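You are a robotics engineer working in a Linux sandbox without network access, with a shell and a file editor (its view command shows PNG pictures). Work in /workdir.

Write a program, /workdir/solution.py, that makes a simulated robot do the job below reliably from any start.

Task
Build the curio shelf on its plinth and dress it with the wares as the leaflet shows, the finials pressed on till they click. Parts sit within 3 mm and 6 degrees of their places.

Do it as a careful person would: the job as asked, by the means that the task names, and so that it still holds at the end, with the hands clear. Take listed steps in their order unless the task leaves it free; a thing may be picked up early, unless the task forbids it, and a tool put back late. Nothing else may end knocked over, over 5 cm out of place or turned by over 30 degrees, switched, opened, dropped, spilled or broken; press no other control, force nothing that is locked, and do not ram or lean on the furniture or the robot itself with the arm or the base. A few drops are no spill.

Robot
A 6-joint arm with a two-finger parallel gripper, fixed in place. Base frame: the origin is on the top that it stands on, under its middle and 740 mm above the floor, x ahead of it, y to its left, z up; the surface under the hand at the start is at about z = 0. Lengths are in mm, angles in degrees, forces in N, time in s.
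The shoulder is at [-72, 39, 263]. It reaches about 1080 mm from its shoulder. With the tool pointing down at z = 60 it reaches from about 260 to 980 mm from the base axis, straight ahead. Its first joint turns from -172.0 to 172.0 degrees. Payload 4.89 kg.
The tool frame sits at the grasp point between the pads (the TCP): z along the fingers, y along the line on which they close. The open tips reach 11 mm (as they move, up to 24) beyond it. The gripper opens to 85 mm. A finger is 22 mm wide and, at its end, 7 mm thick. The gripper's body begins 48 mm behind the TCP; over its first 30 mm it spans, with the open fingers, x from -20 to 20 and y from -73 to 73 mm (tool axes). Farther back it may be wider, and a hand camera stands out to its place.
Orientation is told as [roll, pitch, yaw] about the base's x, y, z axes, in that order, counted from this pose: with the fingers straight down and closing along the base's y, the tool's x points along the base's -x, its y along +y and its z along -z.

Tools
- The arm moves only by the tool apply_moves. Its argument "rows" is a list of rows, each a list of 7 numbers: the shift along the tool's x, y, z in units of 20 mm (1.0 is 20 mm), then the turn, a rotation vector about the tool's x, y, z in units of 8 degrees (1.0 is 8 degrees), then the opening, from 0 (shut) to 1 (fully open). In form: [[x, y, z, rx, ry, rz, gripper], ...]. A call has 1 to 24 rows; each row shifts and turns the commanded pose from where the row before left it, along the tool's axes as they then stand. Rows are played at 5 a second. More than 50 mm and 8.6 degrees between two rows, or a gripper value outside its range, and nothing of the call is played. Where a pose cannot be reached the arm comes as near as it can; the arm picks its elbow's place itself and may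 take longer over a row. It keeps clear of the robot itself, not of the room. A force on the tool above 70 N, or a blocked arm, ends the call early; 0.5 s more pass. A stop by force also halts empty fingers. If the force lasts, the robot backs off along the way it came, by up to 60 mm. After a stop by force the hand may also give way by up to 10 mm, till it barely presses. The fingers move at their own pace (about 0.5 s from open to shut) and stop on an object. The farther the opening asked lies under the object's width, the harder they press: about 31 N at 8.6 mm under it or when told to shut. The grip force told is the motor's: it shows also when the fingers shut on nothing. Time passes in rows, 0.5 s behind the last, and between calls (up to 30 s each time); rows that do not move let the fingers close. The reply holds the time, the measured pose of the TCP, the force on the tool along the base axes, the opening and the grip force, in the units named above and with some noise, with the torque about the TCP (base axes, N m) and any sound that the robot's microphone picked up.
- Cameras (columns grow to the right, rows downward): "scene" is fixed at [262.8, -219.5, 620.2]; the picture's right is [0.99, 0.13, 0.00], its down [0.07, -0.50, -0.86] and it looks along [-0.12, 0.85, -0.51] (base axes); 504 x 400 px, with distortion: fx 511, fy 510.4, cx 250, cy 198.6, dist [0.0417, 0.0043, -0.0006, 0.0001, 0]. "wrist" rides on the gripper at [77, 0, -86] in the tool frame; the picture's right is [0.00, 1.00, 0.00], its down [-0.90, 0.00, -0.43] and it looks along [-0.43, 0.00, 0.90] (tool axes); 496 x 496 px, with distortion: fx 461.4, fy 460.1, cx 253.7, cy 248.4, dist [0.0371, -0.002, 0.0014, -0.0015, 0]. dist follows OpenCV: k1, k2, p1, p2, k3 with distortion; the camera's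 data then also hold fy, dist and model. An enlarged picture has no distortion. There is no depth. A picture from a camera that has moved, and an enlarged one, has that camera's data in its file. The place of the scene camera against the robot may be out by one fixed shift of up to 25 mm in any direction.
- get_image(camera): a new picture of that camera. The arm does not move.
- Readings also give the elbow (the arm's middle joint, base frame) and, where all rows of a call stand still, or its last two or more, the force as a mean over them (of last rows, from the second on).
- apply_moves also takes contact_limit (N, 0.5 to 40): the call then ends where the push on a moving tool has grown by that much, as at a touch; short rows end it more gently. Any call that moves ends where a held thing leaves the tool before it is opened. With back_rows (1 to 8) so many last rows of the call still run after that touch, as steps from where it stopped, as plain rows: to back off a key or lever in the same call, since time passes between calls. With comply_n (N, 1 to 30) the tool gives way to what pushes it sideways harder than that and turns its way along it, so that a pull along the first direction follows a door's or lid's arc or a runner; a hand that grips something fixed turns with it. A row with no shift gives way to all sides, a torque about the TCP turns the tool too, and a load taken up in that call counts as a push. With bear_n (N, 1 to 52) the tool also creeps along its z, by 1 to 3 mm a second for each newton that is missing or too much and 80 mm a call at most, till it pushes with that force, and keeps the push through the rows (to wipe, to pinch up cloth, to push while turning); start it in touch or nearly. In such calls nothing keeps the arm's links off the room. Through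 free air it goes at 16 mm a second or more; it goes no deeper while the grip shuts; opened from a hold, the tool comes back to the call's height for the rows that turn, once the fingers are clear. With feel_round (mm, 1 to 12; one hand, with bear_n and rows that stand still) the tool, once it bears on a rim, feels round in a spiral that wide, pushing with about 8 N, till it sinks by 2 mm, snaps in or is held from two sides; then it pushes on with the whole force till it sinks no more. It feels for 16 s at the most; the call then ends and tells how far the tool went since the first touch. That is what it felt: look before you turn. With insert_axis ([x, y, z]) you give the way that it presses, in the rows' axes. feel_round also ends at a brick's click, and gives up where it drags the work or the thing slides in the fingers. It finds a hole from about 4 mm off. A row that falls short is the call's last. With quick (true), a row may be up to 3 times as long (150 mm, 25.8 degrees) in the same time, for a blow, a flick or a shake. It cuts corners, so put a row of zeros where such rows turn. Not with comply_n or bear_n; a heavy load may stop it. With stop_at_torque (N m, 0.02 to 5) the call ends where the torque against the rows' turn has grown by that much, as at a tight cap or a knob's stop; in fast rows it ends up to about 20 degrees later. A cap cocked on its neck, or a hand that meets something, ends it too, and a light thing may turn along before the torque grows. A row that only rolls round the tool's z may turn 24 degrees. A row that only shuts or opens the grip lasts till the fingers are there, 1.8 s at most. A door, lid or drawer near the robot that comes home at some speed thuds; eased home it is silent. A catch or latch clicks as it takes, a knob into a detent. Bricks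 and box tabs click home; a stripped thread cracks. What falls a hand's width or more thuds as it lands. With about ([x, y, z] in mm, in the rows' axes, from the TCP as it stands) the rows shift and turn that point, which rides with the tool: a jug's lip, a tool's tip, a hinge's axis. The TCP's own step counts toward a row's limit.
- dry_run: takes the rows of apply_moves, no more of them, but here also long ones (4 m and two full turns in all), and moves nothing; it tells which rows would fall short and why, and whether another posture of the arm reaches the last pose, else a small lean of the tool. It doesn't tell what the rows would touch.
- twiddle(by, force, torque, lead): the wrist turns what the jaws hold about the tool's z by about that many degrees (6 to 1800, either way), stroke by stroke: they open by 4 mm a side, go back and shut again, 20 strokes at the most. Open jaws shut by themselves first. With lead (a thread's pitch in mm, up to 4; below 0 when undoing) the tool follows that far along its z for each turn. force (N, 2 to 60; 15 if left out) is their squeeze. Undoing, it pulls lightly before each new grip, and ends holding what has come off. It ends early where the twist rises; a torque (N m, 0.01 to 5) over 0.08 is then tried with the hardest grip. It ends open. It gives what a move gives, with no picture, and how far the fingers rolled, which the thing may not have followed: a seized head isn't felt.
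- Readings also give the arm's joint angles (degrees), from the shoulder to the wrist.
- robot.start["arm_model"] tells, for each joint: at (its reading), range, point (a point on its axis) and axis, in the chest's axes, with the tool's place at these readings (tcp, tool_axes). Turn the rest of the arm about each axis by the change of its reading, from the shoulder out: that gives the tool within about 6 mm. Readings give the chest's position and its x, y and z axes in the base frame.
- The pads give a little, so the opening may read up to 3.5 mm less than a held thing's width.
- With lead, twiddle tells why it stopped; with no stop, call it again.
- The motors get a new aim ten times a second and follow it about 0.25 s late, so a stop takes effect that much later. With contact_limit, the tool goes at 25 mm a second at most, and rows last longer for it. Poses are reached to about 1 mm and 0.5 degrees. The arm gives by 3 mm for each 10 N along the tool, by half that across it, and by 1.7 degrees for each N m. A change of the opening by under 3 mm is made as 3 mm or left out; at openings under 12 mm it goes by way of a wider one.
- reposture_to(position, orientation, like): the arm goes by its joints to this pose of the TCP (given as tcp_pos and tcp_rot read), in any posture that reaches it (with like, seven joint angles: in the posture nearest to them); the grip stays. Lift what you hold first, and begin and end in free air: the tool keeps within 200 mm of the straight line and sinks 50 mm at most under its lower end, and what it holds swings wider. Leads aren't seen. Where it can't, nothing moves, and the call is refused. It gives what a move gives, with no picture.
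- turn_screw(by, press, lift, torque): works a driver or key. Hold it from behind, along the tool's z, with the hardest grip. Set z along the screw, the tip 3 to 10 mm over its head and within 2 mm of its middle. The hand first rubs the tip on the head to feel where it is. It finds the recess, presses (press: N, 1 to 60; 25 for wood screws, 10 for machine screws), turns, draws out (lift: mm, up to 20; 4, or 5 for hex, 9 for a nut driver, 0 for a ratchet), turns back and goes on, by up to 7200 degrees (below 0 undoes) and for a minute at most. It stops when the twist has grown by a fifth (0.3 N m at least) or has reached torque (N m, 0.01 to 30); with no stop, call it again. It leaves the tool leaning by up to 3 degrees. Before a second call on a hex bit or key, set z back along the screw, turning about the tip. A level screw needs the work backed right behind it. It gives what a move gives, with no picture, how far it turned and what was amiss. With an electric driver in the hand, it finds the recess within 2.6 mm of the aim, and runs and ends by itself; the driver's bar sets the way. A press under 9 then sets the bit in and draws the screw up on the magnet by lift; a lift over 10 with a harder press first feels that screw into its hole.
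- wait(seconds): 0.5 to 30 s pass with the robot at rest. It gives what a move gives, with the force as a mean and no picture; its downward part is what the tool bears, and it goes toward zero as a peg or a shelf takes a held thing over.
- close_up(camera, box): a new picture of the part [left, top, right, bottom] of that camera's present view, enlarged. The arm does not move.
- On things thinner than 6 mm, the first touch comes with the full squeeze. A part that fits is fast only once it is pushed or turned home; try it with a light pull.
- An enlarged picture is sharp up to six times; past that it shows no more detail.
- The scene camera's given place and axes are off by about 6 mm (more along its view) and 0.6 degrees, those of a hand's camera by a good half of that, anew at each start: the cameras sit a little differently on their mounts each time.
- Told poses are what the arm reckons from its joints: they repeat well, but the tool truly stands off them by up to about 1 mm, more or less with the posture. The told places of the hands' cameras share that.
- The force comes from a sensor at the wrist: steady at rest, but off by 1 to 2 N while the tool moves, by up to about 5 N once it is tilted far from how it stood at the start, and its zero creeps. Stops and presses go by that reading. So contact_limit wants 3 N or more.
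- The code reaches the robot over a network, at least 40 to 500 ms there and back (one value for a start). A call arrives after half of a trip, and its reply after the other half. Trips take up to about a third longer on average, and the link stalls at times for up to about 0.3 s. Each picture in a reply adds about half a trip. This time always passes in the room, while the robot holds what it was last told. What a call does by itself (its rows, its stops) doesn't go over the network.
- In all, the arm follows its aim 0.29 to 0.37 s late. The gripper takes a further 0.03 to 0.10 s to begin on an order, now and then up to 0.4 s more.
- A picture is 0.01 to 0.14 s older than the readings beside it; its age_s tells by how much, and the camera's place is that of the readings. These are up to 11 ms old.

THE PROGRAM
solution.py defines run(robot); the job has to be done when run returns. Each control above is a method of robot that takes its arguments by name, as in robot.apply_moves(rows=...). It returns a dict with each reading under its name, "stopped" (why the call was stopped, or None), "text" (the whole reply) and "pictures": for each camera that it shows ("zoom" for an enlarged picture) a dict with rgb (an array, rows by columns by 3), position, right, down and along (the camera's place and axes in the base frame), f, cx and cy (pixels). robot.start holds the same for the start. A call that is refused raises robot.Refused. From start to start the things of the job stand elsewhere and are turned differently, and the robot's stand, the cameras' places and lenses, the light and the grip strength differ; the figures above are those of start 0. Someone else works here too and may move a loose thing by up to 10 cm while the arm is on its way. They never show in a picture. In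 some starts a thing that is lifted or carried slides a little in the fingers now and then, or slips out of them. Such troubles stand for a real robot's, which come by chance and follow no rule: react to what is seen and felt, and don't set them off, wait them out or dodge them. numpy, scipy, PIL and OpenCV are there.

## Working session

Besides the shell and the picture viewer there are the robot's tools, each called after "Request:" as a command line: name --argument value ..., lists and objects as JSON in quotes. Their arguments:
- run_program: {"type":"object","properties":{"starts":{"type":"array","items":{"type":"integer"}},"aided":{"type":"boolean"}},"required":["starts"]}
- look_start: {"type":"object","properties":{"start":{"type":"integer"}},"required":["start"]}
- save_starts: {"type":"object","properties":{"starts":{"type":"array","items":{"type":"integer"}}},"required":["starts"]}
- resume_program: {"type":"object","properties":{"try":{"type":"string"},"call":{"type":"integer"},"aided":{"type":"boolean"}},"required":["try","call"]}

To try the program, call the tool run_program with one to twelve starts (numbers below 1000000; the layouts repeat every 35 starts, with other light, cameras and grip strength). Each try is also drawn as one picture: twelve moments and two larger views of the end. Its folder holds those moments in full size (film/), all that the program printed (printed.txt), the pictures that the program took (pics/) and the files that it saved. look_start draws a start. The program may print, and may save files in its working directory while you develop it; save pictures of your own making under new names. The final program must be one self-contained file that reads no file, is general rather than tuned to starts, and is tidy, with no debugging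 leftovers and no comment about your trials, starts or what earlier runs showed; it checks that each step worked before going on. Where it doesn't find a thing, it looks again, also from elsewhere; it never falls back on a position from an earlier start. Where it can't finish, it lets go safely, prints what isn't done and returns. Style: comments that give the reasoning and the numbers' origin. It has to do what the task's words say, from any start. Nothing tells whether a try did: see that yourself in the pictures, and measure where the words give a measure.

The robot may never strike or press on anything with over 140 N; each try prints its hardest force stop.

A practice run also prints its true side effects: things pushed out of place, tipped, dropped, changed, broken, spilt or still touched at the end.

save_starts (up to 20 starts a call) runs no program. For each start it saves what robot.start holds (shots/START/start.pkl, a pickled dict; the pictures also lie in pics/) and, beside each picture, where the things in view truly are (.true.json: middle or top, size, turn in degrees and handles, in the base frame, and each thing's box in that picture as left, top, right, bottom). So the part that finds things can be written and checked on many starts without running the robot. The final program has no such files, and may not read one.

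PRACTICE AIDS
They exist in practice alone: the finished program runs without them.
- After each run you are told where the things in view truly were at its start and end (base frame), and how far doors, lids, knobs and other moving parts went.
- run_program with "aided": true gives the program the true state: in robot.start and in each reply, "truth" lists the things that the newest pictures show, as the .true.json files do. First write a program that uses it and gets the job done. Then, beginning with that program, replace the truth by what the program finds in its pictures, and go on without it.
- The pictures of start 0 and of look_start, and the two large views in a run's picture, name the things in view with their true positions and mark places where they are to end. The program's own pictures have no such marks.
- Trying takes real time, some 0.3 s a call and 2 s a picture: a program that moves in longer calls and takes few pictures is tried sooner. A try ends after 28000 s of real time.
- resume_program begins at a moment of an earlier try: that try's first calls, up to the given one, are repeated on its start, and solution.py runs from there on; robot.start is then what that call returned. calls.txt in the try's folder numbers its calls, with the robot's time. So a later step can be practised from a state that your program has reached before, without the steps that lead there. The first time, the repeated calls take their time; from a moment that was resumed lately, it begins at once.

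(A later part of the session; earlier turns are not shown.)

```bash
cd /workdir/dev; cat d_world.py
```

```text
# ------------------------------------------------------------------------------------------------
# The kit, and finding it on the table
# ------------------------------------------------------------------------------------------------

class Trouble(Exception):
    """A step can't go on as planned, but may be tried again."""


class DeadEnd(Exception):
    """The job can't be finished."""


class Part:
    """A part of the kit: where it is (None while unknown), and its place in the plinth's frame."""

    def __init__(self, name, shape, x=0, z=0):
        self.name, self.shape, self.place = name, shape, shift(x, 0, z)
        self.pose = self.last_seen = None
        self.stand = None       # an upright's place in the rack
        self.done, self.searches = False, 0
        self.refound = False    # whether it has been searched for and found, and not touched since

    def lose(self):
        self.last_seen, self.pose = carry(self.pose, self.shape.middle), None
        self.done, self.searches = False, 0


def leaflet_steps():
    """The parts in the leaflet's order; x runs to the right as one faces the name plate."""
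    return [Part("left medium upright", MEDIUM, -120, 22),
            Part("middle medium upright", MEDIUM, 0, 22),
            Part("tallest upright", TALLEST, 120, 22),
            Part("red cup", RED_CUP, -60, 22 - RECESS_DEPTH),
            Part("vase", VASE, 62, 22 - RECESS_DEPTH),
            Part("long board", LONG_BOARD, -48, 82),
            Part("tall upright", TALL, -92, 92),
            Part("white cup", WHITE_CUP, -44, 92 - RECESS_DEPTH),
            Part("lower short upright", SHORT, 24, 92),
            Part("short board", SHORT_BOARD, 73, 132),
            Part("upper short upright", SHORT, 52, 142),
            Part("blue cup", BLUE_CUP, 88, 142 - RECESS_DEPTH),
            Part("top board", TOP_BOARD, -20, 182),
            Part("left finial", FINIAL, -20 - PIN_X, 192),
            Part("right finial", FINIAL, -20 + PIN_X, 192),
            Part("teapot", TEAPOT, -20, 192 - RECESS_DEPTH),
            Part("lid", LID, -20, 192 - RECESS_DEPTH + LID_SEAT)]


GOOD_MERIT = 0.38
SHEET = Shape("dark", [block((-1300, 1300), (-1300, 1300), (-100, 0))])
SAG = 12        # about as far as a part may slide down between the pads at once


def merit(found):
    """One number for a fit. True ones reach 0.6 to 0.95; look-alikes mostly stay under 0.45."""
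    return found.support * min(1, found.fill / 0.75) * min(1, found.seen / 40)


def distinct(shape, poses):
    """The poses, without those that lie in the same place as an earlier one."""
    middles = [carry(T, shape.middle) for T in poses]
    return [T for i, T in enumerate(poses) if all(np.linalg.norm(middles[i] - m) > 12 for m in middles[:i])]


def both_ways(shape, T):
    """T, and T turned end for end: a rough outline says little about which way round a thing lies."""
    middle = pose(carry(T, shape.middle))
    return [T] if is_spun(shape, T) else [T, middle @ turn(Z, 180) @ inverse(middle) @ T]


def rival_poses(shape, T):
    """Poses that a distant picture can't tell from T."""
    if shape is TEAPOT:
        return [T @ turn(Z, yaw) for yaw in range(0, 360, 24)]
    return both_ways(shape, T)


class Clutter:
    """Whatever else stands about, as a map of cells that are taken up to one height."""

    CELL, CORNER, CELLS = 5, np.array([-1300, -1300]), 520

    def __init__(self, taken, height):
        self.away = distance_transform_edt(~taken) * self.CELL if taken.any() else taken + 1e3
        self.low, self.high = np.r_[self.CORNER, 0], np.r_[-self.CORNER, height]
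        outlines = cv2.findContours(np.uint8(taken), cv2.RETR_EXTERNAL, cv2.CHAIN_APPROX_SIMPLE)[0]
        self.solids = [np.array([(*xy, z) for xy in outline[:, 0] * self.CELL + self.CORNER for z in (0, height)])
                       for outline in outlines]

    def depth(self, points):
        cells = ((points[:, :2] - self.CORNER) / self.CELL).round().astype(int)
        column, row = np.clip(cells, 0, self.CELLS - 1).T
        return -np.maximum(self.away[row, column], points[:, 2] - self.high[2])

    @classmethod
    def level(cls, views, images, z):
        return sum(view.level(image, z, cls.CORNER, cls.CELL, cls.CELLS)
                   for view, image in zip(views, images))

    @classmethod
    def table_outline(cls, views):
        """The corners of the rectangle round the table top."""
        table = cls.level(views, [v.mask("table") for v in views], 0) > 0.6
        table = cv2.morphologyEx(table.astype(np.uint8), cv2.MORPH_OPEN, np.ones((7, 7)))
        outline = max(cv2.findContours(table, cv2.RETR_EXTERNAL, cv2.CHAIN_APPROX_SIMPLE)[0],
                      key=cv2.contourArea)
        return cv2.boxPoints(cv2.minAreaRect(outline)) * cls.CELL + cls.CORNER

    @classmethod
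    def mapped(cls, views, known, outline):
        """Maps of unknown things. A cell is free from the height at which table shows through it."""
        unknown = [v.usable * v.apart_from(known) for v in views]
        table = [v.mask("table") * u for v, u in zip(views, unknown)]
        on_table = cv2.fillConvexPoly(np.zeros((cls.CELLS,) * 2, np.uint8),
                                      ((outline - cls.CORNER) / cls.CELL).astype(np.int32), 1)
        taken = (cls.level(views, unknown, 0) > 0.9) & (cv2.erode(on_table, np.ones((7, 7))) > 0)
        maps = []
        for z, height in ((0, 35), (30, 70), (65, 110)):
            taken &= cls.level(views, table, z) < 0.4
            taken = cv2.morphologyEx(taken.astype(np.uint8), cv2.MORPH_OPEN, np.ones((3, 3))) > 0
            maps.append((cls(taken, height), np.eye(4)))
        return maps


def walls(outline):
    """What the arm keeps out of, round the table.

    The robot stands at a free corner, and walls run along the edges far from it. Furniture may
    stand beyond the other two; next to the robot, whose own links need the room, there is none.
    """
    wall = Shape("white", [block((10, 300), (-1500, 1500), (0, 1500))])
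    furniture = Shape("dark", [block((150, 600), (450 * way, 1500 * way), (0, 1500)) for way in (1, -1)])
    for a, b in zip(outline, np.roll(outline, -1, axis=0)):
        out = unit((a + b) / 2 - outline.mean(0))
        yield wall if a @ out > 550 else furniture, turn(Z, heading(out)) @ shift(a @ out, 0, 0)


class Bench:
    """What is known of the table, and the moves and looks that keep it up to date."""

    def __init__(self, arm):
        self.arm, self.parts = arm, leaflet_steps()
        self.plinth = Part("plinth", PLINTH)
        self.rack = Part("rack", RACK)
        self.leaflet = Part("leaflet", LEAFLET)
        self.fixed, self.outline = [(STAND, np.eye(4))], None
        self.clutter = [(Clutter(np.zeros((Clutter.CELLS,) * 2, bool), 0), np.eye(4))]
        self.held = self.grip = None        # the part in the hand, and its pose in the tool frame
        self.shaken = False                 # whether a fall may have upset other things
        # The scene camera is aimed at the work.
        scene = arm.robot.start["pictures"]["scene"]
        eye, along = np.array(scene["position"]), np.array(scene["along"])
        self.bearing = heading(eye - along * eye[2] / along[2] - WAIST)

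    def point(self, radius, z=0, turned=0):
        """A point so far from the robot towards the work, or at a bearing turned from that."""
        return carry(shift(*WAIST[:2], z) @ turn(Z, self.bearing + turned), radius * X)

    def things(self, *without):
        if self.held:
            self.held.pose = self.arm.tool @ self.grip
        everything = [self.plinth, self.rack, self.leaflet] + self.parts
        return [(p.shape, p.pose) for p in everything if p.pose is not None and p not in without]

    def obstacles(self, *without):
        return self.things(self.held, *without) + self.fixed + self.clutter

    def loose(self):
        """The parts that lie on the table."""
        return [p for p in self.parts if p.pose is not None and p is not self.held
                and carry(p.pose, p.shape.corners)[:, 2].min() < 4]

    # ---- Getting about

    def hand(self):
        """The gap between the fingers, and points all over what they hold."""
        if self.held:
            return self.arm.gap, carry(self.grip, self.held.shape.skin)
        return self.arm.opening, NO_LOAD

    def room(self, poses):
        """The least room for the hand as it is now, with its load, at these poses."""
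        gap, load = self.hand()
        return hand_clearance(poses, gap, self.obstacles(), load)

    def sight(self, part, T, tool):
        """The share of the part at pose T that other things leave in sight of the hand's camera."""
        points, eye = carry(T, part.shape.core[:40]), (tool @ MOUNT)[:3, 3]
        hidden = [shape.hides(carry(inverse(U), points), carry(inverse(U), eye), 0)
                  for shape, U in self.things(part)]
        return 1 - np.any(hidden, axis=0).mean()

    def clear_routes(self, start, goal, gap, load, obstacles):
        # Any loose part may have been moved since it was seen, so cross above the tallest of them.
        tallest = max((p.shape.high[2] for p in self.loose() if p.shape not in UPRIGHTS), default=10)
        aloft = obstacles + [(SHEET, shift(0, 0, tallest - 8))]

        def room_aloft(poses):
            """A load may sag in the fingers on the way."""
            sagged = [raised(T, -SAG) for T in poses[::2]] if len(load) else []
            return hand_clearance(poses + sagged, gap, aloft, load)
        return routes(start, goal, lambda poses: hand_clearance(poses, gap, obstacles, load), room_aloft)

    def has_way(self, T, gap, load, obstacles):
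        """Whether a clear way leads from pose T to the free air high over the work."""
        above = hand_pose(self.point(550, 430), self.bearing)
        return any(self.clear_routes(T, above, gap, load, obstacles))

    def way_to(self, goal, then=()):
        """A clear path to goal, from where the arm can go on to the poses then; or None."""
        start, step = self.arm.aim, 30 if self.held else 45
        for A, B in self.clear_routes(start, goal, *self.hand(), self.obstacles()):
            over = sweep(A, B, step)
            if self.arm.reaches([A, *over[::-(len(over) // 8 + 1)][::-1], goal, *then]):
                # The arm lags by a third of a second: a still row stops it cutting a corner.
                legs = line(start, A, step), over, line(B, goal, step)
                return [T for leg in legs for T in leg + leg[-1:]]
            dbg('dry run fails')
        return None

    def follow(self, path, **options):
        """Plays a path and returns why it stopped short, or None. A lost load is a Trouble."""
        gap = self.arm.gap
        stop = self.arm.play(path, **options)
        if stop: dbg('stop',stop[:90],self.arm.tool[:3,3],self.arm.force,self.arm.gap)
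        if self.held and (self.arm.gap < gap - 4 or stop and "left" in stop):
            part = self.held
            self.arm.set_fingers(0)
            dbg('DROP',self.held.name,stop,self.arm.gap,(self.arm.tool@self.grip)[:3,3])
            if self.arm.gap > 3:        # a tapered part can slide a long way and still be held
                raise Trouble(f"the {part.name} slid in the fingers")
            self.held, self.shaken, part.pose = None, True, self.arm.tool @ self.grip
            part.lose()
            raise Trouble(f"the {part.name} slipped out of the fingers")
        return stop

    def move(self, goal, step, **options):
        """Goes straight to goal, in rows of step mm, and settles there."""
        return self.follow(line(self.arm.aim, goal, step) + [goal], **options)

    def travel(self, goal, then=()):
        path = self.way_to(goal, then)
        if path is None:
            raise Trouble("there is no clear way for the arm")
        if self.follow(path):
            raise Trouble("the arm was stopped on its way")

    def face(self, point, distance, yaws=(0, 35, -35, 70, -70, 110, -110, 150, -150), leans=(0, -15, 15, -30, 30)):
        """Aims the camera at point, from the first of these directions (0 is outward) that is free."""
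        if not self.held and hand_clearance([self.arm.aim], FULL_GAP, self.obstacles()) > 20:
            self.arm.opening = FULL_GAP     # open fingers hide less of the picture's middle
        outward = heading(point - WAIST)
        for further, lean, yaw in itertools.product((0, 80), leans, yaws):
            T = look_pose(point, outward + yaw, distance + further, lean)
            if arm_at(T)[1] > 6 and self.room([T]) > 20:
                path = self.way_to(T)
                if path and not self.follow(path):
                    return True
        return False

    # ---- Finding things

    def sweep_views(self, offsets, rings):
        """Pictures from high up, at these bearings from the work's, on (radius, lean) rings."""
        views = []
        for radius, lean in rings:
            # Right of -92 degrees the stand's post is in the forearm's way.
            bearings = np.unique(np.maximum(self.bearing + np.array(offsets), -92))
            if heading(self.arm.aim[:3, 3] - WAIST) > bearings.mean():
                bearings = bearings[::-1]
            for bearing in bearings:
                T = hand_pose(self.point(radius, 430, bearing - self.bearing), bearing, lean)
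                path = self.way_to(T) if self.room([T]) > 20 else None
                if path and not self.follow(path):
                    views.append(self.arm.look())
        return views

    def first_sweep(self):
        return self.sweep_views((-50, -25, 0, 25, 50), ((500, 0), (430, 22)))

    def second_sweep(self):
        return self.sweep_views((-62, -37, -12, 12, 37, 62), ((680, 8), (480, 12)))

    def search(self, views, shape, rest, count=4):
        """Fits of a shape that rests on the table as in the pose rest, the best first."""
        if not views:
            return []
        others = self.things()
        yaws = [0] if is_spun(shape, rest) else np.arange(0, 360, np.clip(500 / shape.radius, 3, 30))
        # The leaflet hides all behind it, so only its foot marks its place clearly.
        probe = LEAFLET_FOOT if shape is LEAFLET else shape
        likely = (T for T in candidates(views, probe, rest, self.point(600), 750, yaws, others)
                  if inside(self.outline, T[:3, 3]) > 0.2 * probe.radius - 5)
        fits = [fit(views, shape, U, on_level(U, 0.3, 0.1), others, 5 + shape.radius / 20)
                for T in itertools.islice(likely, count) for U in both_ways(probe, T)]
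        return sorted(fits, key=merit, reverse=True)

    def inspect(self, part, T):
        """Takes a close picture of what seems to be the part at pose T, and fits it there."""
        if not self.face(carry(T, part.shape.middle), 220 + 0.5 * part.shape.radius):
            return Fit(T, 0.0, 0.0, 0.0)
        view = self.arm.look(part.shape, T)
        return max((fit([view], part.shape, U, on_level(U), self.things(part), 6)
                    for U in rival_poses(part.shape, T)), key=merit)

    def find(self, part, views):
        """Looks for a part as the kit is laid out. A close picture has to agree."""
        fits = self.search(views, part.shape, usual_rest(part.shape))
        for T in distinct(part.shape, [f.pose for f in fits if merit(f) > 0.35])[:3]:
            close = self.inspect(part, T)
            dbg('find',part.name,T[:2,3].round(),'close',close.pose[:3,3],heading(close.pose[:3,0]),*close[1:])
            if merit(close) > GOOD_MERIT:
                part.pose = close.pose
                return

    def look_from_sides(self, point, distance, *enlarged):
        """Pictures of a point from four sides, or as many of them as the arm can get to."""
        yaws = np.array([-135, -45, 45, 135]) * (1 if posture(self.arm.aim)[5] > 0 else -1)
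        return [self.arm.look(*enlarged) for yaw in yaws
                if self.face(point, distance, (yaw, yaw + 25, yaw - 25))]

    def can_rest(self, shape, T, others):
        """Whether a part can be at pose T: not inside anything, and steady on the table or borne by something."""
        skin, core = carry(T, shape.skin), carry(T, shape.core)
        within = sum((s.depth(carry(inverse(U), core)) > 0).mean() for s, U in others
                     if (shape, s) != (LID, TEAPOT))
        # Things of the same size and colour may stand about; they were there before.
        if within > 0.15 or (self.clutter[0][0].depth(core) >= 0).mean() > 0.6:
            return False
        # A ware has many ways to lie on the bare table; a flat part lies on a face.
        steady = shape not in BOARDS + UPRIGHTS or np.abs(T[2, :3]).max() > 0.98
        return steady and abs(skin[:, 2].min()) < 4 or clearance(skin, self.things() + self.clutter) < 4

    def search_anyhow(self, views, shape, centre, radius, hints, others):
        """Fits of a shape in whatever pose near centre, the best first; hints are poses to be tried too."""
        if len(views) < 2:
            return []
        freedom, fits = (5, 5, 5, 10, 10, 10), []
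        poses = tumbled(views, shape, centre, radius, others, self.clutter)
        # A round ware shows few edges when it stands on its foot or its rim, and so scores low there.
        rests = [resting(shape, Y, tilt) for tilt in (0, tilts(shape)[0])]
        poses += [pose(carry(T, shape.middle) - carry(rest, shape.middle)) @ rest
                  for T in distinct(shape, poses)[:2] for rest in rests if is_spun(shape, rest)]
        for T in hints + poses:
            found = fit(views, shape, T, freedom, others, 4)
            if 0.4 < merit(found) < 0.85:       # it may have settled on some of the edges only
                found = max(found, fit(views, shape, found.pose, freedom, others, 8), key=merit)
            dbg('  anyhow',carry(found.pose,shape.middle),found.pose[2,:3],*found[1:],self.can_rest(shape,found.pose,others))
            if merit(found) > 0.35 and self.can_rest(shape, found.pose, others):
                fits.append(found)
        # A pose that is mostly hidden may fit well by chance.
        return sorted(fits, key=lambda f: (0.4 - merit(f)) * np.sqrt(f.seen))

    def pick_out(self, part, views, spot, others):
        """The pose of a part that lies anyhow round a spot, from distant views and then close ones; or None."""
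        shape, fits = part.shape, []
        # What falls near its place, or near the rack, may well have dropped in.
        places = [T for T in (part.pose, self.plinth.pose @ part.place, part.stand)
                  if T is not None and (T is part.pose or plan_distance(T[:3, 3], spot) < 60)]
        hints = [raised(T, height) for T in places for height in (0, 8)]
        guesses = [f.pose for f in self.search_anyhow(views, shape, spot, 170, hints, others)]
        for T in distinct(shape, guesses[:1] + places + distinct(shape, guesses)[1:3]):
            if all(merit(f) < 0.8 for f in fits):
                middle = carry(T, shape.middle)
                close = self.look_from_sides(middle, 230 + shape.radius, shape, T)
                dbg('close',part.name,middle,len(close))
                fits += self.search_anyhow(close, shape, middle, 20, both_ways(shape, T) + hints, others)[:1]
        found = max(fits, key=merit, default=None)
        if found is None or merit(found) < 0.58:
            return None
        dbg('FOUND',part.name,carry(found.pose,shape.middle),found.pose[2,:3],merit(found))
        return right_way_up(shape, levelled(shape, found.pose))

    def upset(self, parts, views):
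        """Those of the parts that the views show not to be where they were."""
        def has_moved(p):
            found = fit(views, p.shape, p.pose, (2, 2, 2, 2, 2, 2), self.things(p), 3)
            moved = np.linalg.norm(carry(found.pose, p.shape.middle) - carry(p.pose, p.shape.middle))
            dbg('  check',p.name,moved,*found[1:])
            # From this far, woodwork that hasn't moved scores 0.7 and more, and wares 0.6.
            return found.seen > 100 and (merit(found) < (0.55 if p.shape.colour == "wood" else 0.4) or moved > 5.5)
        return [p for p in parts if not (p.done and p.shape is FINIAL) and has_moved(p)]     # finials are fast

    def find_near(self, part, spot):
        """Looks for a part round a spot, and for any that its fall has upset there."""
        views = self.look_from_sides(spot * (1, 1, 0.5), 420)
        dbg('near',part.name,spot,len(views))
        near = [p for p in self.parts if self.shaken and p.pose is not None and plan_distance(p.pose[:3, 3], spot) < 250]
        doubtful, self.shaken = self.upset(near, views), False
        # A small shape may fit a piece of a larger one, but not the other way round.
        for p in sorted([part, *doubtful], key=lambda p: -p.shape.radius):
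            # One that was only covered passes the test once the thing on it is known.
            if p is not part and not self.upset([p], views):
                doubtful.remove(p)
            elif (T := self.pick_out(p, views, spot, self.things(*doubtful))) is not None:
                p.pose, p.done, p.refound = T, False, True
                doubtful = [other for other in doubtful if other is not p]
        for p in self.upset(doubtful, views):
            dbg('UPSET',p.name)
            p.lose()
        return part.pose is not None

    def find_again(self, part):
        """Looks for a lost part round where it was last seen, then all over the table."""
        part.searches += 1
        if part.last_seen is not None and self.find_near(part, part.last_seen):
            return
        shape, views = part.shape, self.first_sweep() + self.second_sweep()
        fits = [found for tilt in (0, tilts(shape)[0]) for found in self.search(views, shape, resting(shape, Y, tilt), 8)
                if merit(found) > 0.3 and self.can_rest(shape, found.pose, self.things())]
        for T in distinct(shape, [f.pose for f in sorted(fits, key=merit, reverse=True)])[:3]:
            if self.find_near(part, carry(T, shape.middle)):
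                return

    def find_kit(self, views):
        """Finds what hasn't been found yet, the large things first: they then mask the pictures."""
        for thing, shape in ((self.plinth, PLINTH), (self.leaflet, LEAFLET), (self.rack, FULL_RACK)):
            if thing.pose is None:
                fits = self.search(views, shape, np.eye(4), 6)
                dbg('find',shape.colour,[round(float(merit(f)),2) for f in fits[:3]])
                if not fits or merit(fits[0]) < 0.42:
                    return False
                thing.pose = fits[0].pose
        if not self.arm.optics.calibrated:
            self.fill_rack()
            self.study_plinth()
            for thing, shape in ((self.leaflet, LEAFLET), (self.rack, FULL_RACK)):
                T = flat(thing.pose)
                thing.pose = fit(views, shape, T, on_level(T, 0.1, 0.03), (), 8).pose
            self.fill_rack()
        for part in sorted(self.parts, key=lambda p: -p.shape.radius):
            if part.pose is None:
                self.find(part, views)
        return all(p.pose is not None for p in self.parts)

    def fill_rack(self):
        uprights = [p for p in self.parts if p.shape in UPRIGHTS]
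        for shape, T in zip(RACK_ORDER, RACK_PLACES):
            part = next(p for p in uprights if p.shape is shape)
            part.pose = part.stand = self.rack.pose @ T
            uprights.remove(part)

    def survey(self):
        """The first look round: the table and its walls, the kit, and what else stands there."""
        arm = self.arm
        # An arm that starts beyond the post has to swing clear of it before it draws in.
        start = posture(arm.aim)
        if start[0] < np.radians(-105):
            arm.play(sweep(arm.aim, from_posture(np.r_[np.radians(-100), start[1:]]), 45))
        views = self.first_sweep() or [arm.look()]
        arm.optics.learn_table(views, self.point(450))
        self.outline = Clutter.table_outline(views)
        self.fixed += walls(self.outline)
        dbg('table',self.outline.round().tolist(),[T[:2,3].round().tolist() for s,T in self.fixed[1:]])
        if not self.find_kit(views):
            views += self.second_sweep()
            self.find_kit(views)
        if not arm.optics.calibrated:
            raise DeadEnd("the plinth, the rack or the leaflet is not to be seen")
        for part in self.parts:
            if part.pose is None:
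                self.find_again(part)
        self.clutter = Clutter.mapped(views, self.things(), self.outline)

    def study_plinth(self):
        """Looks at the plinth from all sides, to calibrate the camera and find the name plate."""
        T = self.plinth.pose
        along = heading(T[:3, 0]) - heading(T[:3, 3] - WAIST)
        yaws = sorted((along + k * 90 + 180) % 360 - 180 for k in range(4))
        views = [self.arm.look() for yaw, distance in zip(yaws, (300, 230, 300, 230))
                 if self.face(carry(T, 22 * Z), distance, (yaw, yaw + 20, yaw - 20))]
        T = calibrate(self.arm.optics, views, PLINTH, T, self.things(self.plinth))

        def plate(U):
            """How much less red the pictures are where the plate would be: it is brass."""
            points = carry(U, NAME_PLATE)
            shown = [1 - v.sample(v.mask("wood"), v.project(points)[0]).mean() for v in views
                     if carry(inverse(U), v.camera[:3, 3])[1] < -90]
            return np.mean(shown) if shown else 0.5
        dbg('mount',difference(np.eye(4),self.arm.optics.mount_error),'plate',plate(T),plate(T@turn(Z,180)),len(views),'offset',self.arm.offset)
        T = max(T, T @ turn(Z, 180), key=plate)
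        self.plinth.pose = fit(views, PLINTH, T, on_level(T), self.things(self.plinth), 2).pose

    def free_spots(self, part):
        """Bare places in easy reach where the part could be put down: roomy ones near it first."""
        scored, obstacles = [], self.obstacles(part)
        for turned, radius in itertools.product(range(-60, 61, 4), range(380, 760, 30)):
            spot = self.point(radius, 0, max(turned, -80 - self.bearing))
            edge = inside(self.outline, spot)
            # Past 120 mm round the part even a leaning hand has no use for more room.
            reach = 80 + part.shape.radius
            room = min(edge, reach + clearance(np.array([[*spot[:2], 5, reach]]), obstacles))
            if room > min(part.shape.radius, 30) + 20 and edge > part.shape.radius + 40:
                scored.append((0.05 * np.linalg.norm(spot - part.pose[:3, 3]) - room, spot))
        spots = []
        for _, spot in sorted(scored, key=lambda pair: pair[0]):
            if all(np.linalg.norm(spot - other) > 80 for other in spots):
                spots.append(spot)
        return spots[:5]
```

```bash
cd /workdir/dev; cat c_arm.py; cat dv.py; cat t30.py t56.py rs.py xdrop.py wrap.py
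```

```text
# ------------------------------------------------------------------------------------------------
# The arm: reach, clearance, routes and moves
# ------------------------------------------------------------------------------------------------

# Link sizes as robot.start["arm_model"] gives them.
WAIST = np.array([60.0, 0, 263])        # on the first joint's axis, at the shoulder's height
UPPER_ARM, FOREARM, WRIST_LINK, SIDE_STEP, HAND = 425, 392, 100, 134, 242
FULL_STRETCH = 811                      # shoulder to the forearm's end with the elbow bent by 14
POST = np.array([-82, -142, 598])       # the top of a post on the robot's stand
STAND = Shape("dark", [block((-180, 180), (-200, 200), (0, 125))])     # with the 20 mm it keeps off
FULL_GAP = 85
NO_LOAD = np.zeros((0, 3))


def hand_pose(position, yaw, lean=0.0):
    """Fingers down, the camera facing along yaw. A lean below 0 tips the fingers that way too."""
    return pose(position) @ turn(Z, yaw) @ turn(Y, lean) @ pose(axes=np.diag([-1.0, 1, -1]))


def raised(T, height):
    return shift(0, 0, height) @ T


def arm_axes(waist, pitch):
    """Unit vectors: outward, to the arm's left, and along the short wrist link."""
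    out = np.array([np.cos(waist), np.sin(waist), 0])
    return out, np.array([-out[1], out[0], 0]), out * np.cos(pitch) - Z * np.sin(pitch)


def posture(T):
    """Waist angle, wrist's reach, TCP height, and the wrist's pitch, swing and roll (radians).

    Blending these gives moves that swing round the robot and never wind the last joint past its end.
    """
    x, z = T[:3, 0], T[:3, 2]
    wrist = T[:3, 3] - HAND * z - WAIST
    waist = np.arctan2(wrist[1], wrist[0]) - np.arcsin(min(1, SIDE_STEP / np.hypot(*wrist[:2])))
    out, left, _ = arm_axes(waist, 0)
    link = unit(cross(z, left))
    return np.array([waist, wrist @ out, T[2, 3], np.arctan2(-link[2], link @ out),
                     np.arccos(z @ left), np.arctan2(cross(x, link) @ z, -link @ x)])


def from_posture(u):
    """The pose for a posture, drawn in as far as the arm's length demands."""
    waist, reach, height, pitch, swing, roll = u
    out, left, link = arm_axes(waist, pitch)
    z = left * np.cos(swing) + cross(left, link) * np.sin(swing)
    x = -link * np.cos(roll) - cross(z, link) * np.sin(roll)
    rise = height - HAND * z[2] - WRIST_LINK * link[2] - WAIST[2]
    reach = min(reach, np.sqrt(max(FULL_STRETCH ** 2 - rise ** 2, 0)) + WRIST_LINK * link @ out)
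    position = WAIST + reach * out + SIDE_STEP * left + HAND * z
    return pose((*position[:2], height), np.column_stack([x, cross(z, x), z]))


def arm_at(T):
    """Rows of centre and radius that cover the arm up to the gripper, and the pose's slack.

    The slack tells how far, in mm or degrees, T lies within the nearest of the arm's limits.
    """
    waist, reach, _, pitch, swing, roll = posture(T)
    out, left, link = arm_axes(waist, pitch)
    wrist = T[:3, 3] - HAND * T[:3, 2]
    end = wrist - WRIST_LINK * link - SIDE_STEP * left
    stretch = np.linalg.norm(end - WAIST)
    slack = min(stretch - 165, FULL_STRETCH + 1 - stretch, (end - WAIST) @ out - 60,
                168 - abs(np.degrees(roll)), 72 - abs(np.degrees(swing) - 90))
    if slack < -3:
        return None, slack
    lift = np.arctan2(end[2] - WAIST[2], (end - WAIST) @ out) + np.arccos(
        (stretch ** 2 + UPPER_ARM ** 2 - FOREARM ** 2) / (2 * stretch * UPPER_ARM))
    elbow = WAIST + UPPER_ARM * (out * np.cos(lift) + Z * np.sin(lift))
    upper_arm = np.linspace(WAIST, elbow, 8) + 138 * left
    forearm = np.linspace(elbow, end, 12) + 7 * left
    # The arm refuses to bring its forearm nearer to the post, or its hand nearer to the post or
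    # to its own links, than dry runs tell here.
    post = np.linspace(POST * (1, 1, 0), POST, 16)
    hand = carry(T, [(0, 0, 0), (0, 0, -HAND), (0, 0, -120), (80, 0, -100)])
    slack = min(slack, cdist(forearm, post).min() - 102, cdist(hand, post).min() - 105,
                cdist(hand, upper_arm).min() - 150, cdist(hand, forearm).min() - 85)
    corner = end + SIDE_STEP * left
    links = [(upper_arm[3:], 65), (forearm, 52),
             (np.linspace(end - 20 * left, corner, 5), 50),
             (np.linspace(corner - 25 * link, wrist, 4), 50),
             (np.linspace(wrist - 25 * T[:3, 2], wrist + 110 * T[:3, 2], 5), 47)]
    return np.vstack([np.column_stack([centres, np.full(len(centres), radius)])
                      for centres, radius in links]), slack


@functools.cache
def hand_skin(gap):
    """Points all over the gripper, in the tool frame; closest together on the fingertips."""
    rest = [block((-20, 20), (-38, 38), (-48, -80)), turned((38, -76), (38, -140)),
            block((60, 102), (-17, 17), (-77, -128)),       # the camera,
            block((30, 70), (-17, 17), (-100, -135)),       # its bracket
            block((-57, -35), (-17, 17), (-82, -135))]      # and the gripper's plug
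    solids = finger_solids(gap) + rest
    return np.vstack([surface_points(s, 4 if s[:, 2].max() > 0 else 9) for s in solids])


def box_distances(points, shape, T):
    """Points in the frame of a shape at pose T, and how far at least they are from it."""
    local = T[:3, :3].T @ (points.T - T[:3, 3:])
    return local.T, np.maximum(shape.low[:, None] - local, local - shape.high[:, None]).max(0)


def clearance(points, things, least=40.0):
    """The least distance of points (or spheres, with a radius added) to (shape, pose) pairs."""
    radii = points[:, 3] if points.shape[1] > 3 else np.zeros(len(points))
    for shape, T in things:
        local, distances = box_distances(points[:, :3], shape, T)
        near = distances < radii + least
        if near.any():
            least = min(least, (-shape.depth(local[near]) - radii[near]).min())
    return least


def hand_clearance(poses, gap, things, load=NO_LOAD):
    """The least room, up to 25 mm, for arm, hand and a load's points; -inf if out of reach."""
    spheres, slacks = zip(*map(arm_at, poses))
    if min(slacks) < -2.5:
        return -np.inf
    # The room runs out steadily past a limit, so that an arm that has strayed there finds back.
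    # The arm's outline is known less well than the hand's, so it keeps 8 mm more.
    least = clearance(np.vstack(spheres) + (0, 0, 0, 8), things, 25 + 10 * min(0, *slacks))
    skin, poses = np.vstack([hand_skin(round(gap)), load]), np.array(poses)
    # Only what comes near a ball round the skin needs the test point by point.
    for piece in (skin[skin[:, 2] > -45], skin[skin[:, 2] <= -45]):
        middle = (piece.min(0) + piece.max(0)) / 2
        radius, middles = cdist([middle], piece).max(), (poses @ (*middle, 1))[:, :3]
        for thing in things:
            near = poses[box_distances(middles, *thing)[1] < radius + least]
            if len(near):
                least = clearance(np.vstack([carry(T, piece) for T in near]), [thing], least)
    return least


def line(A, B, step, turn_step=7.0):
    """Poses from A (left out) straight to B, at most step mm and turn_step degrees apart."""
    change = difference(A, B)
    count = int(max(np.linalg.norm(change[:3]) / step, np.linalg.norm(change[3:]) / turn_step)) + 1
    return [nudged(A, change * (i + 1) / count) for i in range(count)]


def sweep(A, B, step):
    """Like line, but blending the postures."""
    a, b = posture(A), posture(B)
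    count = 1
    while True:
        poses = [from_posture(u) for u in np.linspace(a, b, count + 1)]
        changes = np.array([difference(P, Q) for P, Q in zip(poses, poses[1:])])
        excess = max(np.linalg.norm(changes[:, :3], axis=1).max() / step,
                     np.linalg.norm(changes[:, 3:], axis=1).max() / 8.2)
        if excess <= 1:
            return poses[1:]
        count = int(count * excess) + 1


def ways_up(T):
    """Ways to rise from T, for each mm of height: plumb, along the fingers, outward and inward."""
    out = unit((T[:3, 3] - WAIST) * (1, 1, 0))
    return Z, -T[:3, 2] / max(-T[2, 2], 0.5), Z + 0.6 * out, Z - 0.6 * out


def routes(start, goal, room, room_aloft):
    """Yields the upper corners of clear ways up from start, across and down to goal, plainest first.

    room tells the least room along a list of poses. Each way is as low as leaves 18 mm across.
    """
    ends = start, goal

    @functools.cache
    def top(end, *rise):
        return from_posture(posture(shift(*rise) @ ends[end]))

    @functools.cache
    def leads_up(end, *rise):
        return room(line(ends[end], top(end, *rise), 12)) > min(room([ends[end]]), 7) - 1

    @functools.cache
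    def leads_across(a, b):
        return room_aloft(sweep(top(*a), top(*b), 14)) > 18

    for choice in sorted(itertools.product(range(4), repeat=2), key=sum):
        for height in min(start[2, 3], goal[2, 3]) + np.arange(0, 450, 25):
            a, b = ((end, *max(0, height - T[2, 3]) * ways_up(T)[choice[end]])
                    for end, T in enumerate(ends))
            if leads_across(a, a) and leads_across(b, b):
                if not (leads_up(*a) and leads_up(*b)):
                    break
                if leads_across(a, b):
                    yield top(*a), top(*b)
                    break


class Arm:
    """Moves the hand and takes pictures. aim is the commanded pose, tool the measured one."""

    def __init__(self, robot):
        self.robot, self.optics = robot, Optics()
        self.opening, self.offset, self.clicks = FULL_GAP, np.zeros(3), 0
        self.note(robot.start)
        # The TCP readings and the hand camera's told place differ by a small fixed shift.
        self.offset = self.look().tool[:3, 3] - self.tool[:3, 3]
        self.note(robot.start)
        self.aim = self.tool

    def note(self, reply):
        roll, pitch, yaw = reply["tcp_rot"]
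        self.tool = (pose(reply["tcp_pos"] + self.offset) @ turn(Z, yaw) @ turn(Y, pitch)
                     @ turn(X, roll) @ hand_pose((0, 0, 0), 0))
        self.gap, self.text = reply["finger_gap"], reply["text"]
        self.force = np.array(reply.get("mean force", reply["ft_force"]))
        self.moment = np.array(reply["moment"])
        self.clicks += "snap" in str(reply.get("heard"))

    def rows(self, poses):
        changes = [difference(A, B) for A, B in zip([self.aim] + poses, poses)]
        return [[*map(float, c / (20, 20, 20, 8, 8, 8)), float(self.opening / FULL_GAP)]
                for c in changes]

    def reaches(self, poses):
        """Whether the arm can go straight from one of these poses to the next, by a dry run."""
        try:
            return "fall short" not in self.robot.dry_run(rows=self.rows(poses))["text"]
        except self.robot.Refused:      # too long to be tried at once; the move itself will tell
            return True

    def play(self, poses, **options):
        """Goes through the poses, a row each. Returns why it stopped short, or None."""
        for first in range(0, len(poses), 24):
            chunk = poses[first:first + 24]
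            try:
                reply = self.robot.apply_moves(rows=self.rows(chunk), **options)
            except self.robot.Refused as refusal:
                return str(refusal)
            self.note(reply)
            stop = reply["stopped"] or ("out of reach" if "out of reach" in self.text else None)
            self.aim = self.tool if stop else chunk[-1]
            if stop:
                return stop
        # Rows are relative, so small errors in the aim would add up. In free air the hand rests
        # within 0.7 mm of the true aim: move the reckoning halfway there.
        if np.linalg.norm(self.force) < 3:
            self.aim = nudged(self.aim, 0.5 * difference(self.aim, self.tool))
        return None

    def set_fingers(self, opening):
        self.opening = float(np.clip(opening, 0, FULL_GAP))
        return self.play([self.aim] * 3)

    def look(self, shape=None, T=None):
        """A hand camera picture; enlarged round a shape at pose T, if that is small in it."""
        reply = None
        if shape is not None:
            local = carry(inverse(self.tool @ MOUNT) @ T, shape.corners)
            pixels = local[:, :2] / np.maximum(local[:, 2:], 20) * FOCAL + PICTURE / 2
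            low, high = np.clip([pixels.min(0), pixels.max(0)], 0, PICTURE)
            # Keep 15 mm of the surroundings in the picture; past 4 times there is no more to gain.
            half = max((high - low).max() / 2 + 15 * FOCAL / max(local[:, 2].mean(), 20), PICTURE / 8)
            if half < 0.42 * PICTURE:
                x, y = np.clip((low + high) / 2, half, PICTURE - half)
                box = [int(v) for v in (x - half, y - half, x + half, y + half)]
                reply = self.robot.close_up(camera="wrist", box=box)["pictures"]["zoom"]
        if reply is None:
            reply = self.robot.get_image(camera="wrist")["pictures"]["wrist"]
        return View(reply, self.gap, self.optics)


def look_pose(point, yaw, distance, lean=0.0):
    """The hand's pose that has point in the middle of the picture, at that distance."""
    T = hand_pose((0, 0, 0), yaw, lean)
    return pose(point - carry(T @ MOUNT, distance * Z)) @ T


"""offline helpers"""
import pickle,time,sys,os
HERE=os.path.dirname(os.path.abspath(__file__))
for f in ('a_shapes.py','b_vision.py','c_arm.py','d_world.py','e_job.py'):
    if os.path.exists(f'{HERE}/{f}'): exec(compile(open(f'{HERE}/{f}').read(),f,'exec'))
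from mont import mont
np.set_printoptions(precision=2,suppress=True,linewidth=200)
def told(r): return pose(r['tcp_pos'],Rotation.from_euler('xyz',r['tcp_rot'],degrees=True).as_matrix()@np.diag([-1.,1,-1]))
def oldviews(path,optics):
    return [View(p,r['finger_gap'],optics) for n,p,r,t in pickle.load(open(path,'rb')) if p is not None and n not in('grip','arm')]
def overlay(view,items,k=2,crop=None):
    im=cv2.resize(view.rgb[...,::-1].copy(),None,fx=k,fy=k,interpolation=cv2.INTER_CUBIC)
    allp=[]
    for j,(shape,T) in enumerate(items):
        idx,o=visible_edges(view,shape,T,[it for i,it in enumerate(items) if i!=j])
        if not len(idx): continue
        px=(view.project(carry(T,shape.point[idx]))[0]+.5)*k-.5
        if j==0: allp=px
        for p,oo in zip(px,o): cv2.circle(im,(int(p[0]*8),int(p[1]*8)),8,(0,255,0) if oo else (255,255,0),-1,cv2.LINE_AA,3)
    c,_=cv2.findContours(cv2.resize(view.fingers,None,fx=k,fy=k),0,1); cv2.drawContours(im,c,-1,(255,0,255),1)
    if crop and len(allp):
        m=(allp.min(0)+allp.max(0))/2; h=(allp.max(0)-allp.min(0)).max()/2+crop
        x0,y0=np.maximum(m-h,0).astype(int); im=im[y0:int(m[1]+h),x0:int(m[0]+h)]
    return im
def load(run):
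    """log entries with rgb put back"""
    import glob
    d=glob.glob(f'/workdir/runs/{run}')[-1]; L=pickle.load(open(d+'/log.pkl','rb'))
    fs=sorted(glob.glob(d+'/pics/*.png'),key=lambda f:(int(os.path.basename(f).split('_')[0]),f))
    ps=[p for n,kw,r in L for k,p in sorted(r['pictures'].items())]
    if len(fs)!=len(ps): print('pictures',len(fs),len(ps))
    for f,p in zip(fs,ps): p['rgb']=cv2.imread(f)[...,::-1].copy()
    return L
def views_of(L,optics):
    V={}; gap=85
    for i,(n,kw,r) in enumerate(L):
        gap=r.get('finger_gap',gap)
        if i:
            for p in r['pictures'].values():
                if 'rgb' in p: V[i]=View(p,gap,optics)
    return V
def truths(L):
    tr={}
    for n,kw,r in L:
        for th in r.get('truth') or []: tr[(th['name'],tuple(th['centre']))]=th
    return list(tr.values())
def dbg(*a): print(*['%.2f'%x if isinstance(x,float) else x for x in a])

def dbgfit(*a): pass
def rundir(run):
    import glob
    return glob.glob(f'/workdir/runs/{run}*')[-1]
class Replay:
    def __init__(s,run):
        s.d=rundir(run); s.L=load(os.path.basename(s.d)); s.F=pickle.load(open(s.d+'/fits.pkl','rb')); s.op=Optics(); s.op.calibrated=True; s.V={}
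        s.op.mount_error=s.F[-1]['mount']; s.op.table=s.F[-1]['table']
    def view(s,i):
        if i not in s.V:
            gap=next(r['finger_gap'] for n,kw,r in s.L[i::-1] if 'finger_gap' in r)
            s.V[i]=View(next(iter(s.L[i][2]['pictures'].values())),gap,s.op)
        return s.V[i]
    @staticmethod
    def shape(n): return globals()[n] if isinstance(n,str) else Shape('wood',*n)
    def fits(s,lo,hi=None):
        return [dict(f,name=f['shape'] if isinstance(f['shape'],str) else 'frame',shape=s.shape(f['shape']),others=[(s.shape(n),U) for n,U in f['others']],views=[s.view(i) for i in f['calls']]) for f in s.F if lo<=f['call']<=(hi or lo)]
def draw(view,shape,T,others,k=3,gain=1.0,crop=30):
    im=cv2.resize(view.rgb[...,::-1].copy(),None,fx=k,fy=k,interpolation=cv2.INTER_CUBIC); im=np.clip(im*gain,0,255).astype(np.uint8)
    s=EdgeSearch(view,shape,T,others,1.0)
    if len(s.points):
        ok=((np.abs(s.misses(T))<np.maximum(0.6*s.scale,1.3)[:,None])&(s.strength>0)).any(1); px=(s.pixels+.5)*k-.5
        for p,o in zip(px,ok): cv2.circle(im,(int(p[0]*8),int(p[1]*8)),10,(0,255,0) if o else (255,0,255),-1,cv2.LINE_AA,3)
        m=(px.min(0)+px.max(0))/2; h=(px.max(0)-px.min(0)).max()/2+crop*k
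        x0,y0=np.maximum(m-h,0).astype(int); im=im[y0:int(m[1]+h),x0:int(m[0]+h)]
    return im

_w=open(HERE+'/wrap.py').read(); exec(_w[_w.index('def restore'):_w.index('SNAPS=[]')])
def dbgsnap(job): pass
class FakeArm:
    def __init__(s): s.robot=s; s.start={'pictures':{'scene':dict(position=[0,0,900.],along=[1,0,-1.])}}; s.optics=Optics()
    def reaches(s,poses): return True
def job_at(run,i=-1):
    S=pickle.load(open(rundir(run)+'/snaps.pkl','rb'))[i]; j=Job(FakeArm()); restore(j,S); return j
from dv import *
import sys,collections
j=job_at(sys.argv[1],int(sys.argv[2])); part=[p for p in j.parts if p.name==sys.argv[3]][0]
print(part.pose[:3,3],heading(part.pose[:3,0]),'leaflet',j.leaflet.pose[:3,3],heading(j.leaflet.pose[:3,0]),'outline',j.outline.round().tolist())
names=[p.name for p in [j.plinth,j.rack,j.leaflet]+j.parts if p.pose is not None and p is not part]+['stand']+['wall']*(len(j.fixed)-1)+['clutter']*3
obs=j.obstacles(part); rows=[]
for g in grips(part.shape,part.pose):
    tool=part.pose@g.hold
    poses=[tool,*line(tool,drawn_back(tool,part.shape,part.pose),25),raised(tool,30)]
    if any(arm_at(T)[1]<0 for T in poses): rows.append((-999,'reach',lean_of(tool),g)); continue
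    r=[hand_clearance(poses,g.gap,[o]) for o in obs]; k=int(np.argmin(r))
    rows.append((r[k],names[k],lean_of(tool),g))
print(collections.Counter(r[1] for r in rows))
for r in sorted(rows,key=lambda r:-r[0])[:12]: print('%.1f'%r[0],r[1],'lean %.0f'%r[2],r[3].hold[:3,3],np.degrees(posture(part.pose@r[3].hold)[3:]).round(), 'tablez %.1f'%carry(part.pose@r[3].hold,hand_skin(r[3].gap))[:,2].min())
from dv import *
import collections
j=job_at(sys.argv[1]); part=[p for p in j.parts if p.name==sys.argv[2]][0]; S=part.pose
print(S[:3,3],S[2,:3],tilt_of(part.shape,S))
G=list(grips(part.shape,S)); ok=[g for g in G if j.grip_room(part,g,S)>=2]; print(len(G),len(ok),sum(j.grip_has_ways(part,g,S) for g in ok[:40]))
print('spots',j.free_spots(part))
(axis, tilt), (lying, rolling) = tilt_of(part.shape, S), tilts(part.shape)
for nm,rest in (('up',np.eye(4)),('roll',resting(part.shape,axis,rolling)),('lie',resting(part.shape,axis,lying))):
  for goals in j.parking(part,rest)[:2]:
    c=collections.Counter()
    for g in ok:
        for T in goals:
            tool=T@g.hold
            if not lean_of(tool)<55: c['lean']+=1; continue
            low=min(carry(tool, hand_skin(round(gap)))[:, 2].min() for gap in (g.gap, g.width))
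            r=j.grip_room(part,g,T); c['table' if low<.5 else 'reach' if r==-np.inf else 'room' if r<2 else 'ok']+=1
    print(nm,len(goals),c,flush=True)
"""rs.py RUN CALL : build, to resume from the last snapshot at or before CALL"""
import sys,pickle,glob,os,subprocess
S=pickle.load(open(glob.glob(f'/workdir/runs/{sys.argv[1]}*')[-1]+'/snaps.pkl','rb')); i=max(i for i,s in enumerate(S) if s['call']<=int(sys.argv[2]))
subprocess.run('./build.sh d_world.py e_job.py; python3 resume.py %s %d'%(sys.argv[1],i),shell=True)

# ---- practice only: let parts fall on purpose
_follow=Bench.follow; _take=Job.take; DROPPED=set(); P_DROP=0.4
def _t(s,part,grip):
    if not hasattr(s,'rng'): s.rng=np.random.default_rng(int(abs(s.arm.robot.start['tcp_pos'][0]*10))+SEED)
    s.drop=int(s.rng.integers(5,42)) if part.name not in DROPPED and s.rng.random()<P_DROP and ONLY in part.name else None
    _take(s,part,grip)
def _f(s,path,**o):
    if s.held and getattr(s,'drop',None) is not None:
        if s.drop>=len(path): s.drop-=len(path)
        else:
            arm=s.arm; path=path[:s.drop+2]; s.drop=None; DROPPED.add(s.held.name)
            if len(path)>20: arm.play(path[:-10]); path=path[-10:]
            rows=arm.rows(path)
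            for r in rows[-2:]: r[6]=min(1,(arm.gap+10)/85)
            arm.note(arm.robot.apply_moves(rows=rows)); arm.aim=path[-1]; arm.opening=rows[-1][6]*85
            dbg('DROP (test)',s.held.name,(arm.tool@s.grip)[:3,3])
            part,s.held,s.shaken=s.held,None,True; part.pose=arm.tool@s.grip; part.lose()
            raise Trouble('test drop '+part.name)
    return _follow(s,path,**o)
Bench.follow=_f; Job.take=_t
SEED=1; ONLY=""


# ---- DEV WRAPPER ----
import pickle, time, traceback
np.set_printoptions(precision=2,suppress=True,linewidth=200)
class Logged:
    def __init__(s,robot): s.robot=robot; s.start=robot.start; s.Refused=robot.Refused; s.log=[('start',{},s.strip(robot.start))]
    @staticmethod
    def strip(r):
        r=dict(r); r['pictures']={k:{a:b for a,b in p.items() if a!='rgb'} for k,p in r.get('pictures',{}).items()}; return r
    def __getattr__(s,name):
        def call(**kw):
            r=getattr(s.robot,name)(**kw); s.log.append((name,kw,s.strip(r))); return r
        return call
_run=run
def run(robot):
    global LOG
    LOG=Logged(robot); t0=time.time()
    try: _run(LOG)
    except BaseException: print(' | '.join(l.strip() for l in traceback.format_exc().split('\n')[3:] if '~~' not in l and '^^' not in l)[-330:])
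    finally:
        dbgsnap(JOB); pickle.dump(SNAPS,open('snaps.pkl','wb'))
        pickle.dump(LOG.log,open('log.pkl','wb')); pickle.dump(FITS,open('fits.pkl','wb')); open('trace.txt','w').write('\n'.join(TRACE))
        print('calls',len(LOG.log),'real %.0f cpu %.0f'%(time.time()-t0,time.process_time()))
TRACE=[]
def dbg(*a):
    TRACE.append('[%d] '%(len(LOG.log)-1)+' '.join('%.2f'%x if isinstance(x,float) else str(x) for x in a))
FITS=[]
def dbgname(shape):
    return next((k for k,v in globals().items() if v is shape),None) or (shape.solids,shape.rims)
def dbgfit(views,shape,start,whiten,others,reach,T):
    if len(views)<3: FITS.append(dict(call=len(LOG.log)-1,calls=[v.call for v in views],shape=dbgname(shape),start=start,whiten=whiten,others=[(dbgname(s),U) for s,U in others],reach=reach,T=T,mount=views[0].optics.mount_error,table=views[0].optics.table))
_init=View.__init__
def _view_init(s,*a): _init(s,*a); s.call=len(LOG.log)-1
View.__init__=_view_init
def snapshot(job):
    a=job.arm
    return dict(call=len(LOG.log)-1,mount=a.optics.mount_error,table=a.optics.table,aim=a.aim,tool=a.tool,gap=a.gap,opening=a.opening,offset=a.offset,
        parts=[{k:v for k,v in vars(p).items() if k not in('shape','place')} for p in job.parts+[job.plinth,job.rack,job.leaflet]],
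        held=job.parts.index(job.held) if job.held else None,grip=job.grip,outline=job.outline,bearing=job.bearing,shaken=job.shaken,
        fixed=[(s.colour,s.solids,T) for s,T in job.fixed],clutter=[(np.packbits(c.away==0),c.high[2]) for c,T in job.clutter])
def restore(job,S):
    a=job.arm; a.optics.mount_error,a.optics.table,a.optics.calibrated=S['mount'],S['table'],True
    a.aim,a.tool,a.gap,a.opening,a.offset=S['aim'],S['tool'],S['gap'],S['opening'],S['offset']
    for p,d in zip(job.parts+[job.plinth,job.rack,job.leaflet],S['parts']): vars(p).update({k:v for k,v in d.items() if k!='place'})
    job.held=None if S['held'] is None else job.parts[S['held']]; job.grip=S['grip']; job.outline=S['outline']; job.bearing=S['bearing']; job.shaken=S.get('shaken',True)
    job.fixed=[(STAND,np.eye(4))]+list(walls(job.outline))
    job.clutter=[(Clutter(np.unpackbits(b).reshape(520,520)>0,h),np.eye(4)) for b,h in S['clutter']]
SNAPS=[]
def dbgsnap(job): SNAPS.append(snapshot(job))
_jinit=Job.__init__
def _job_init(s,arm):
    global JOB
    arm.robot.start['pictures'].setdefault('scene',dict(position=[0,0,900.],along=[1,0,-1.]))
    _jinit(s,arm); JOB=s
    if RESUME:
        import base64,zlib
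        S=pickle.loads(zlib.decompress(base64.b64decode(RESUME))); s.survey=lambda: restore(s,S)
Job.__init__=_job_init
RESUME=None
```

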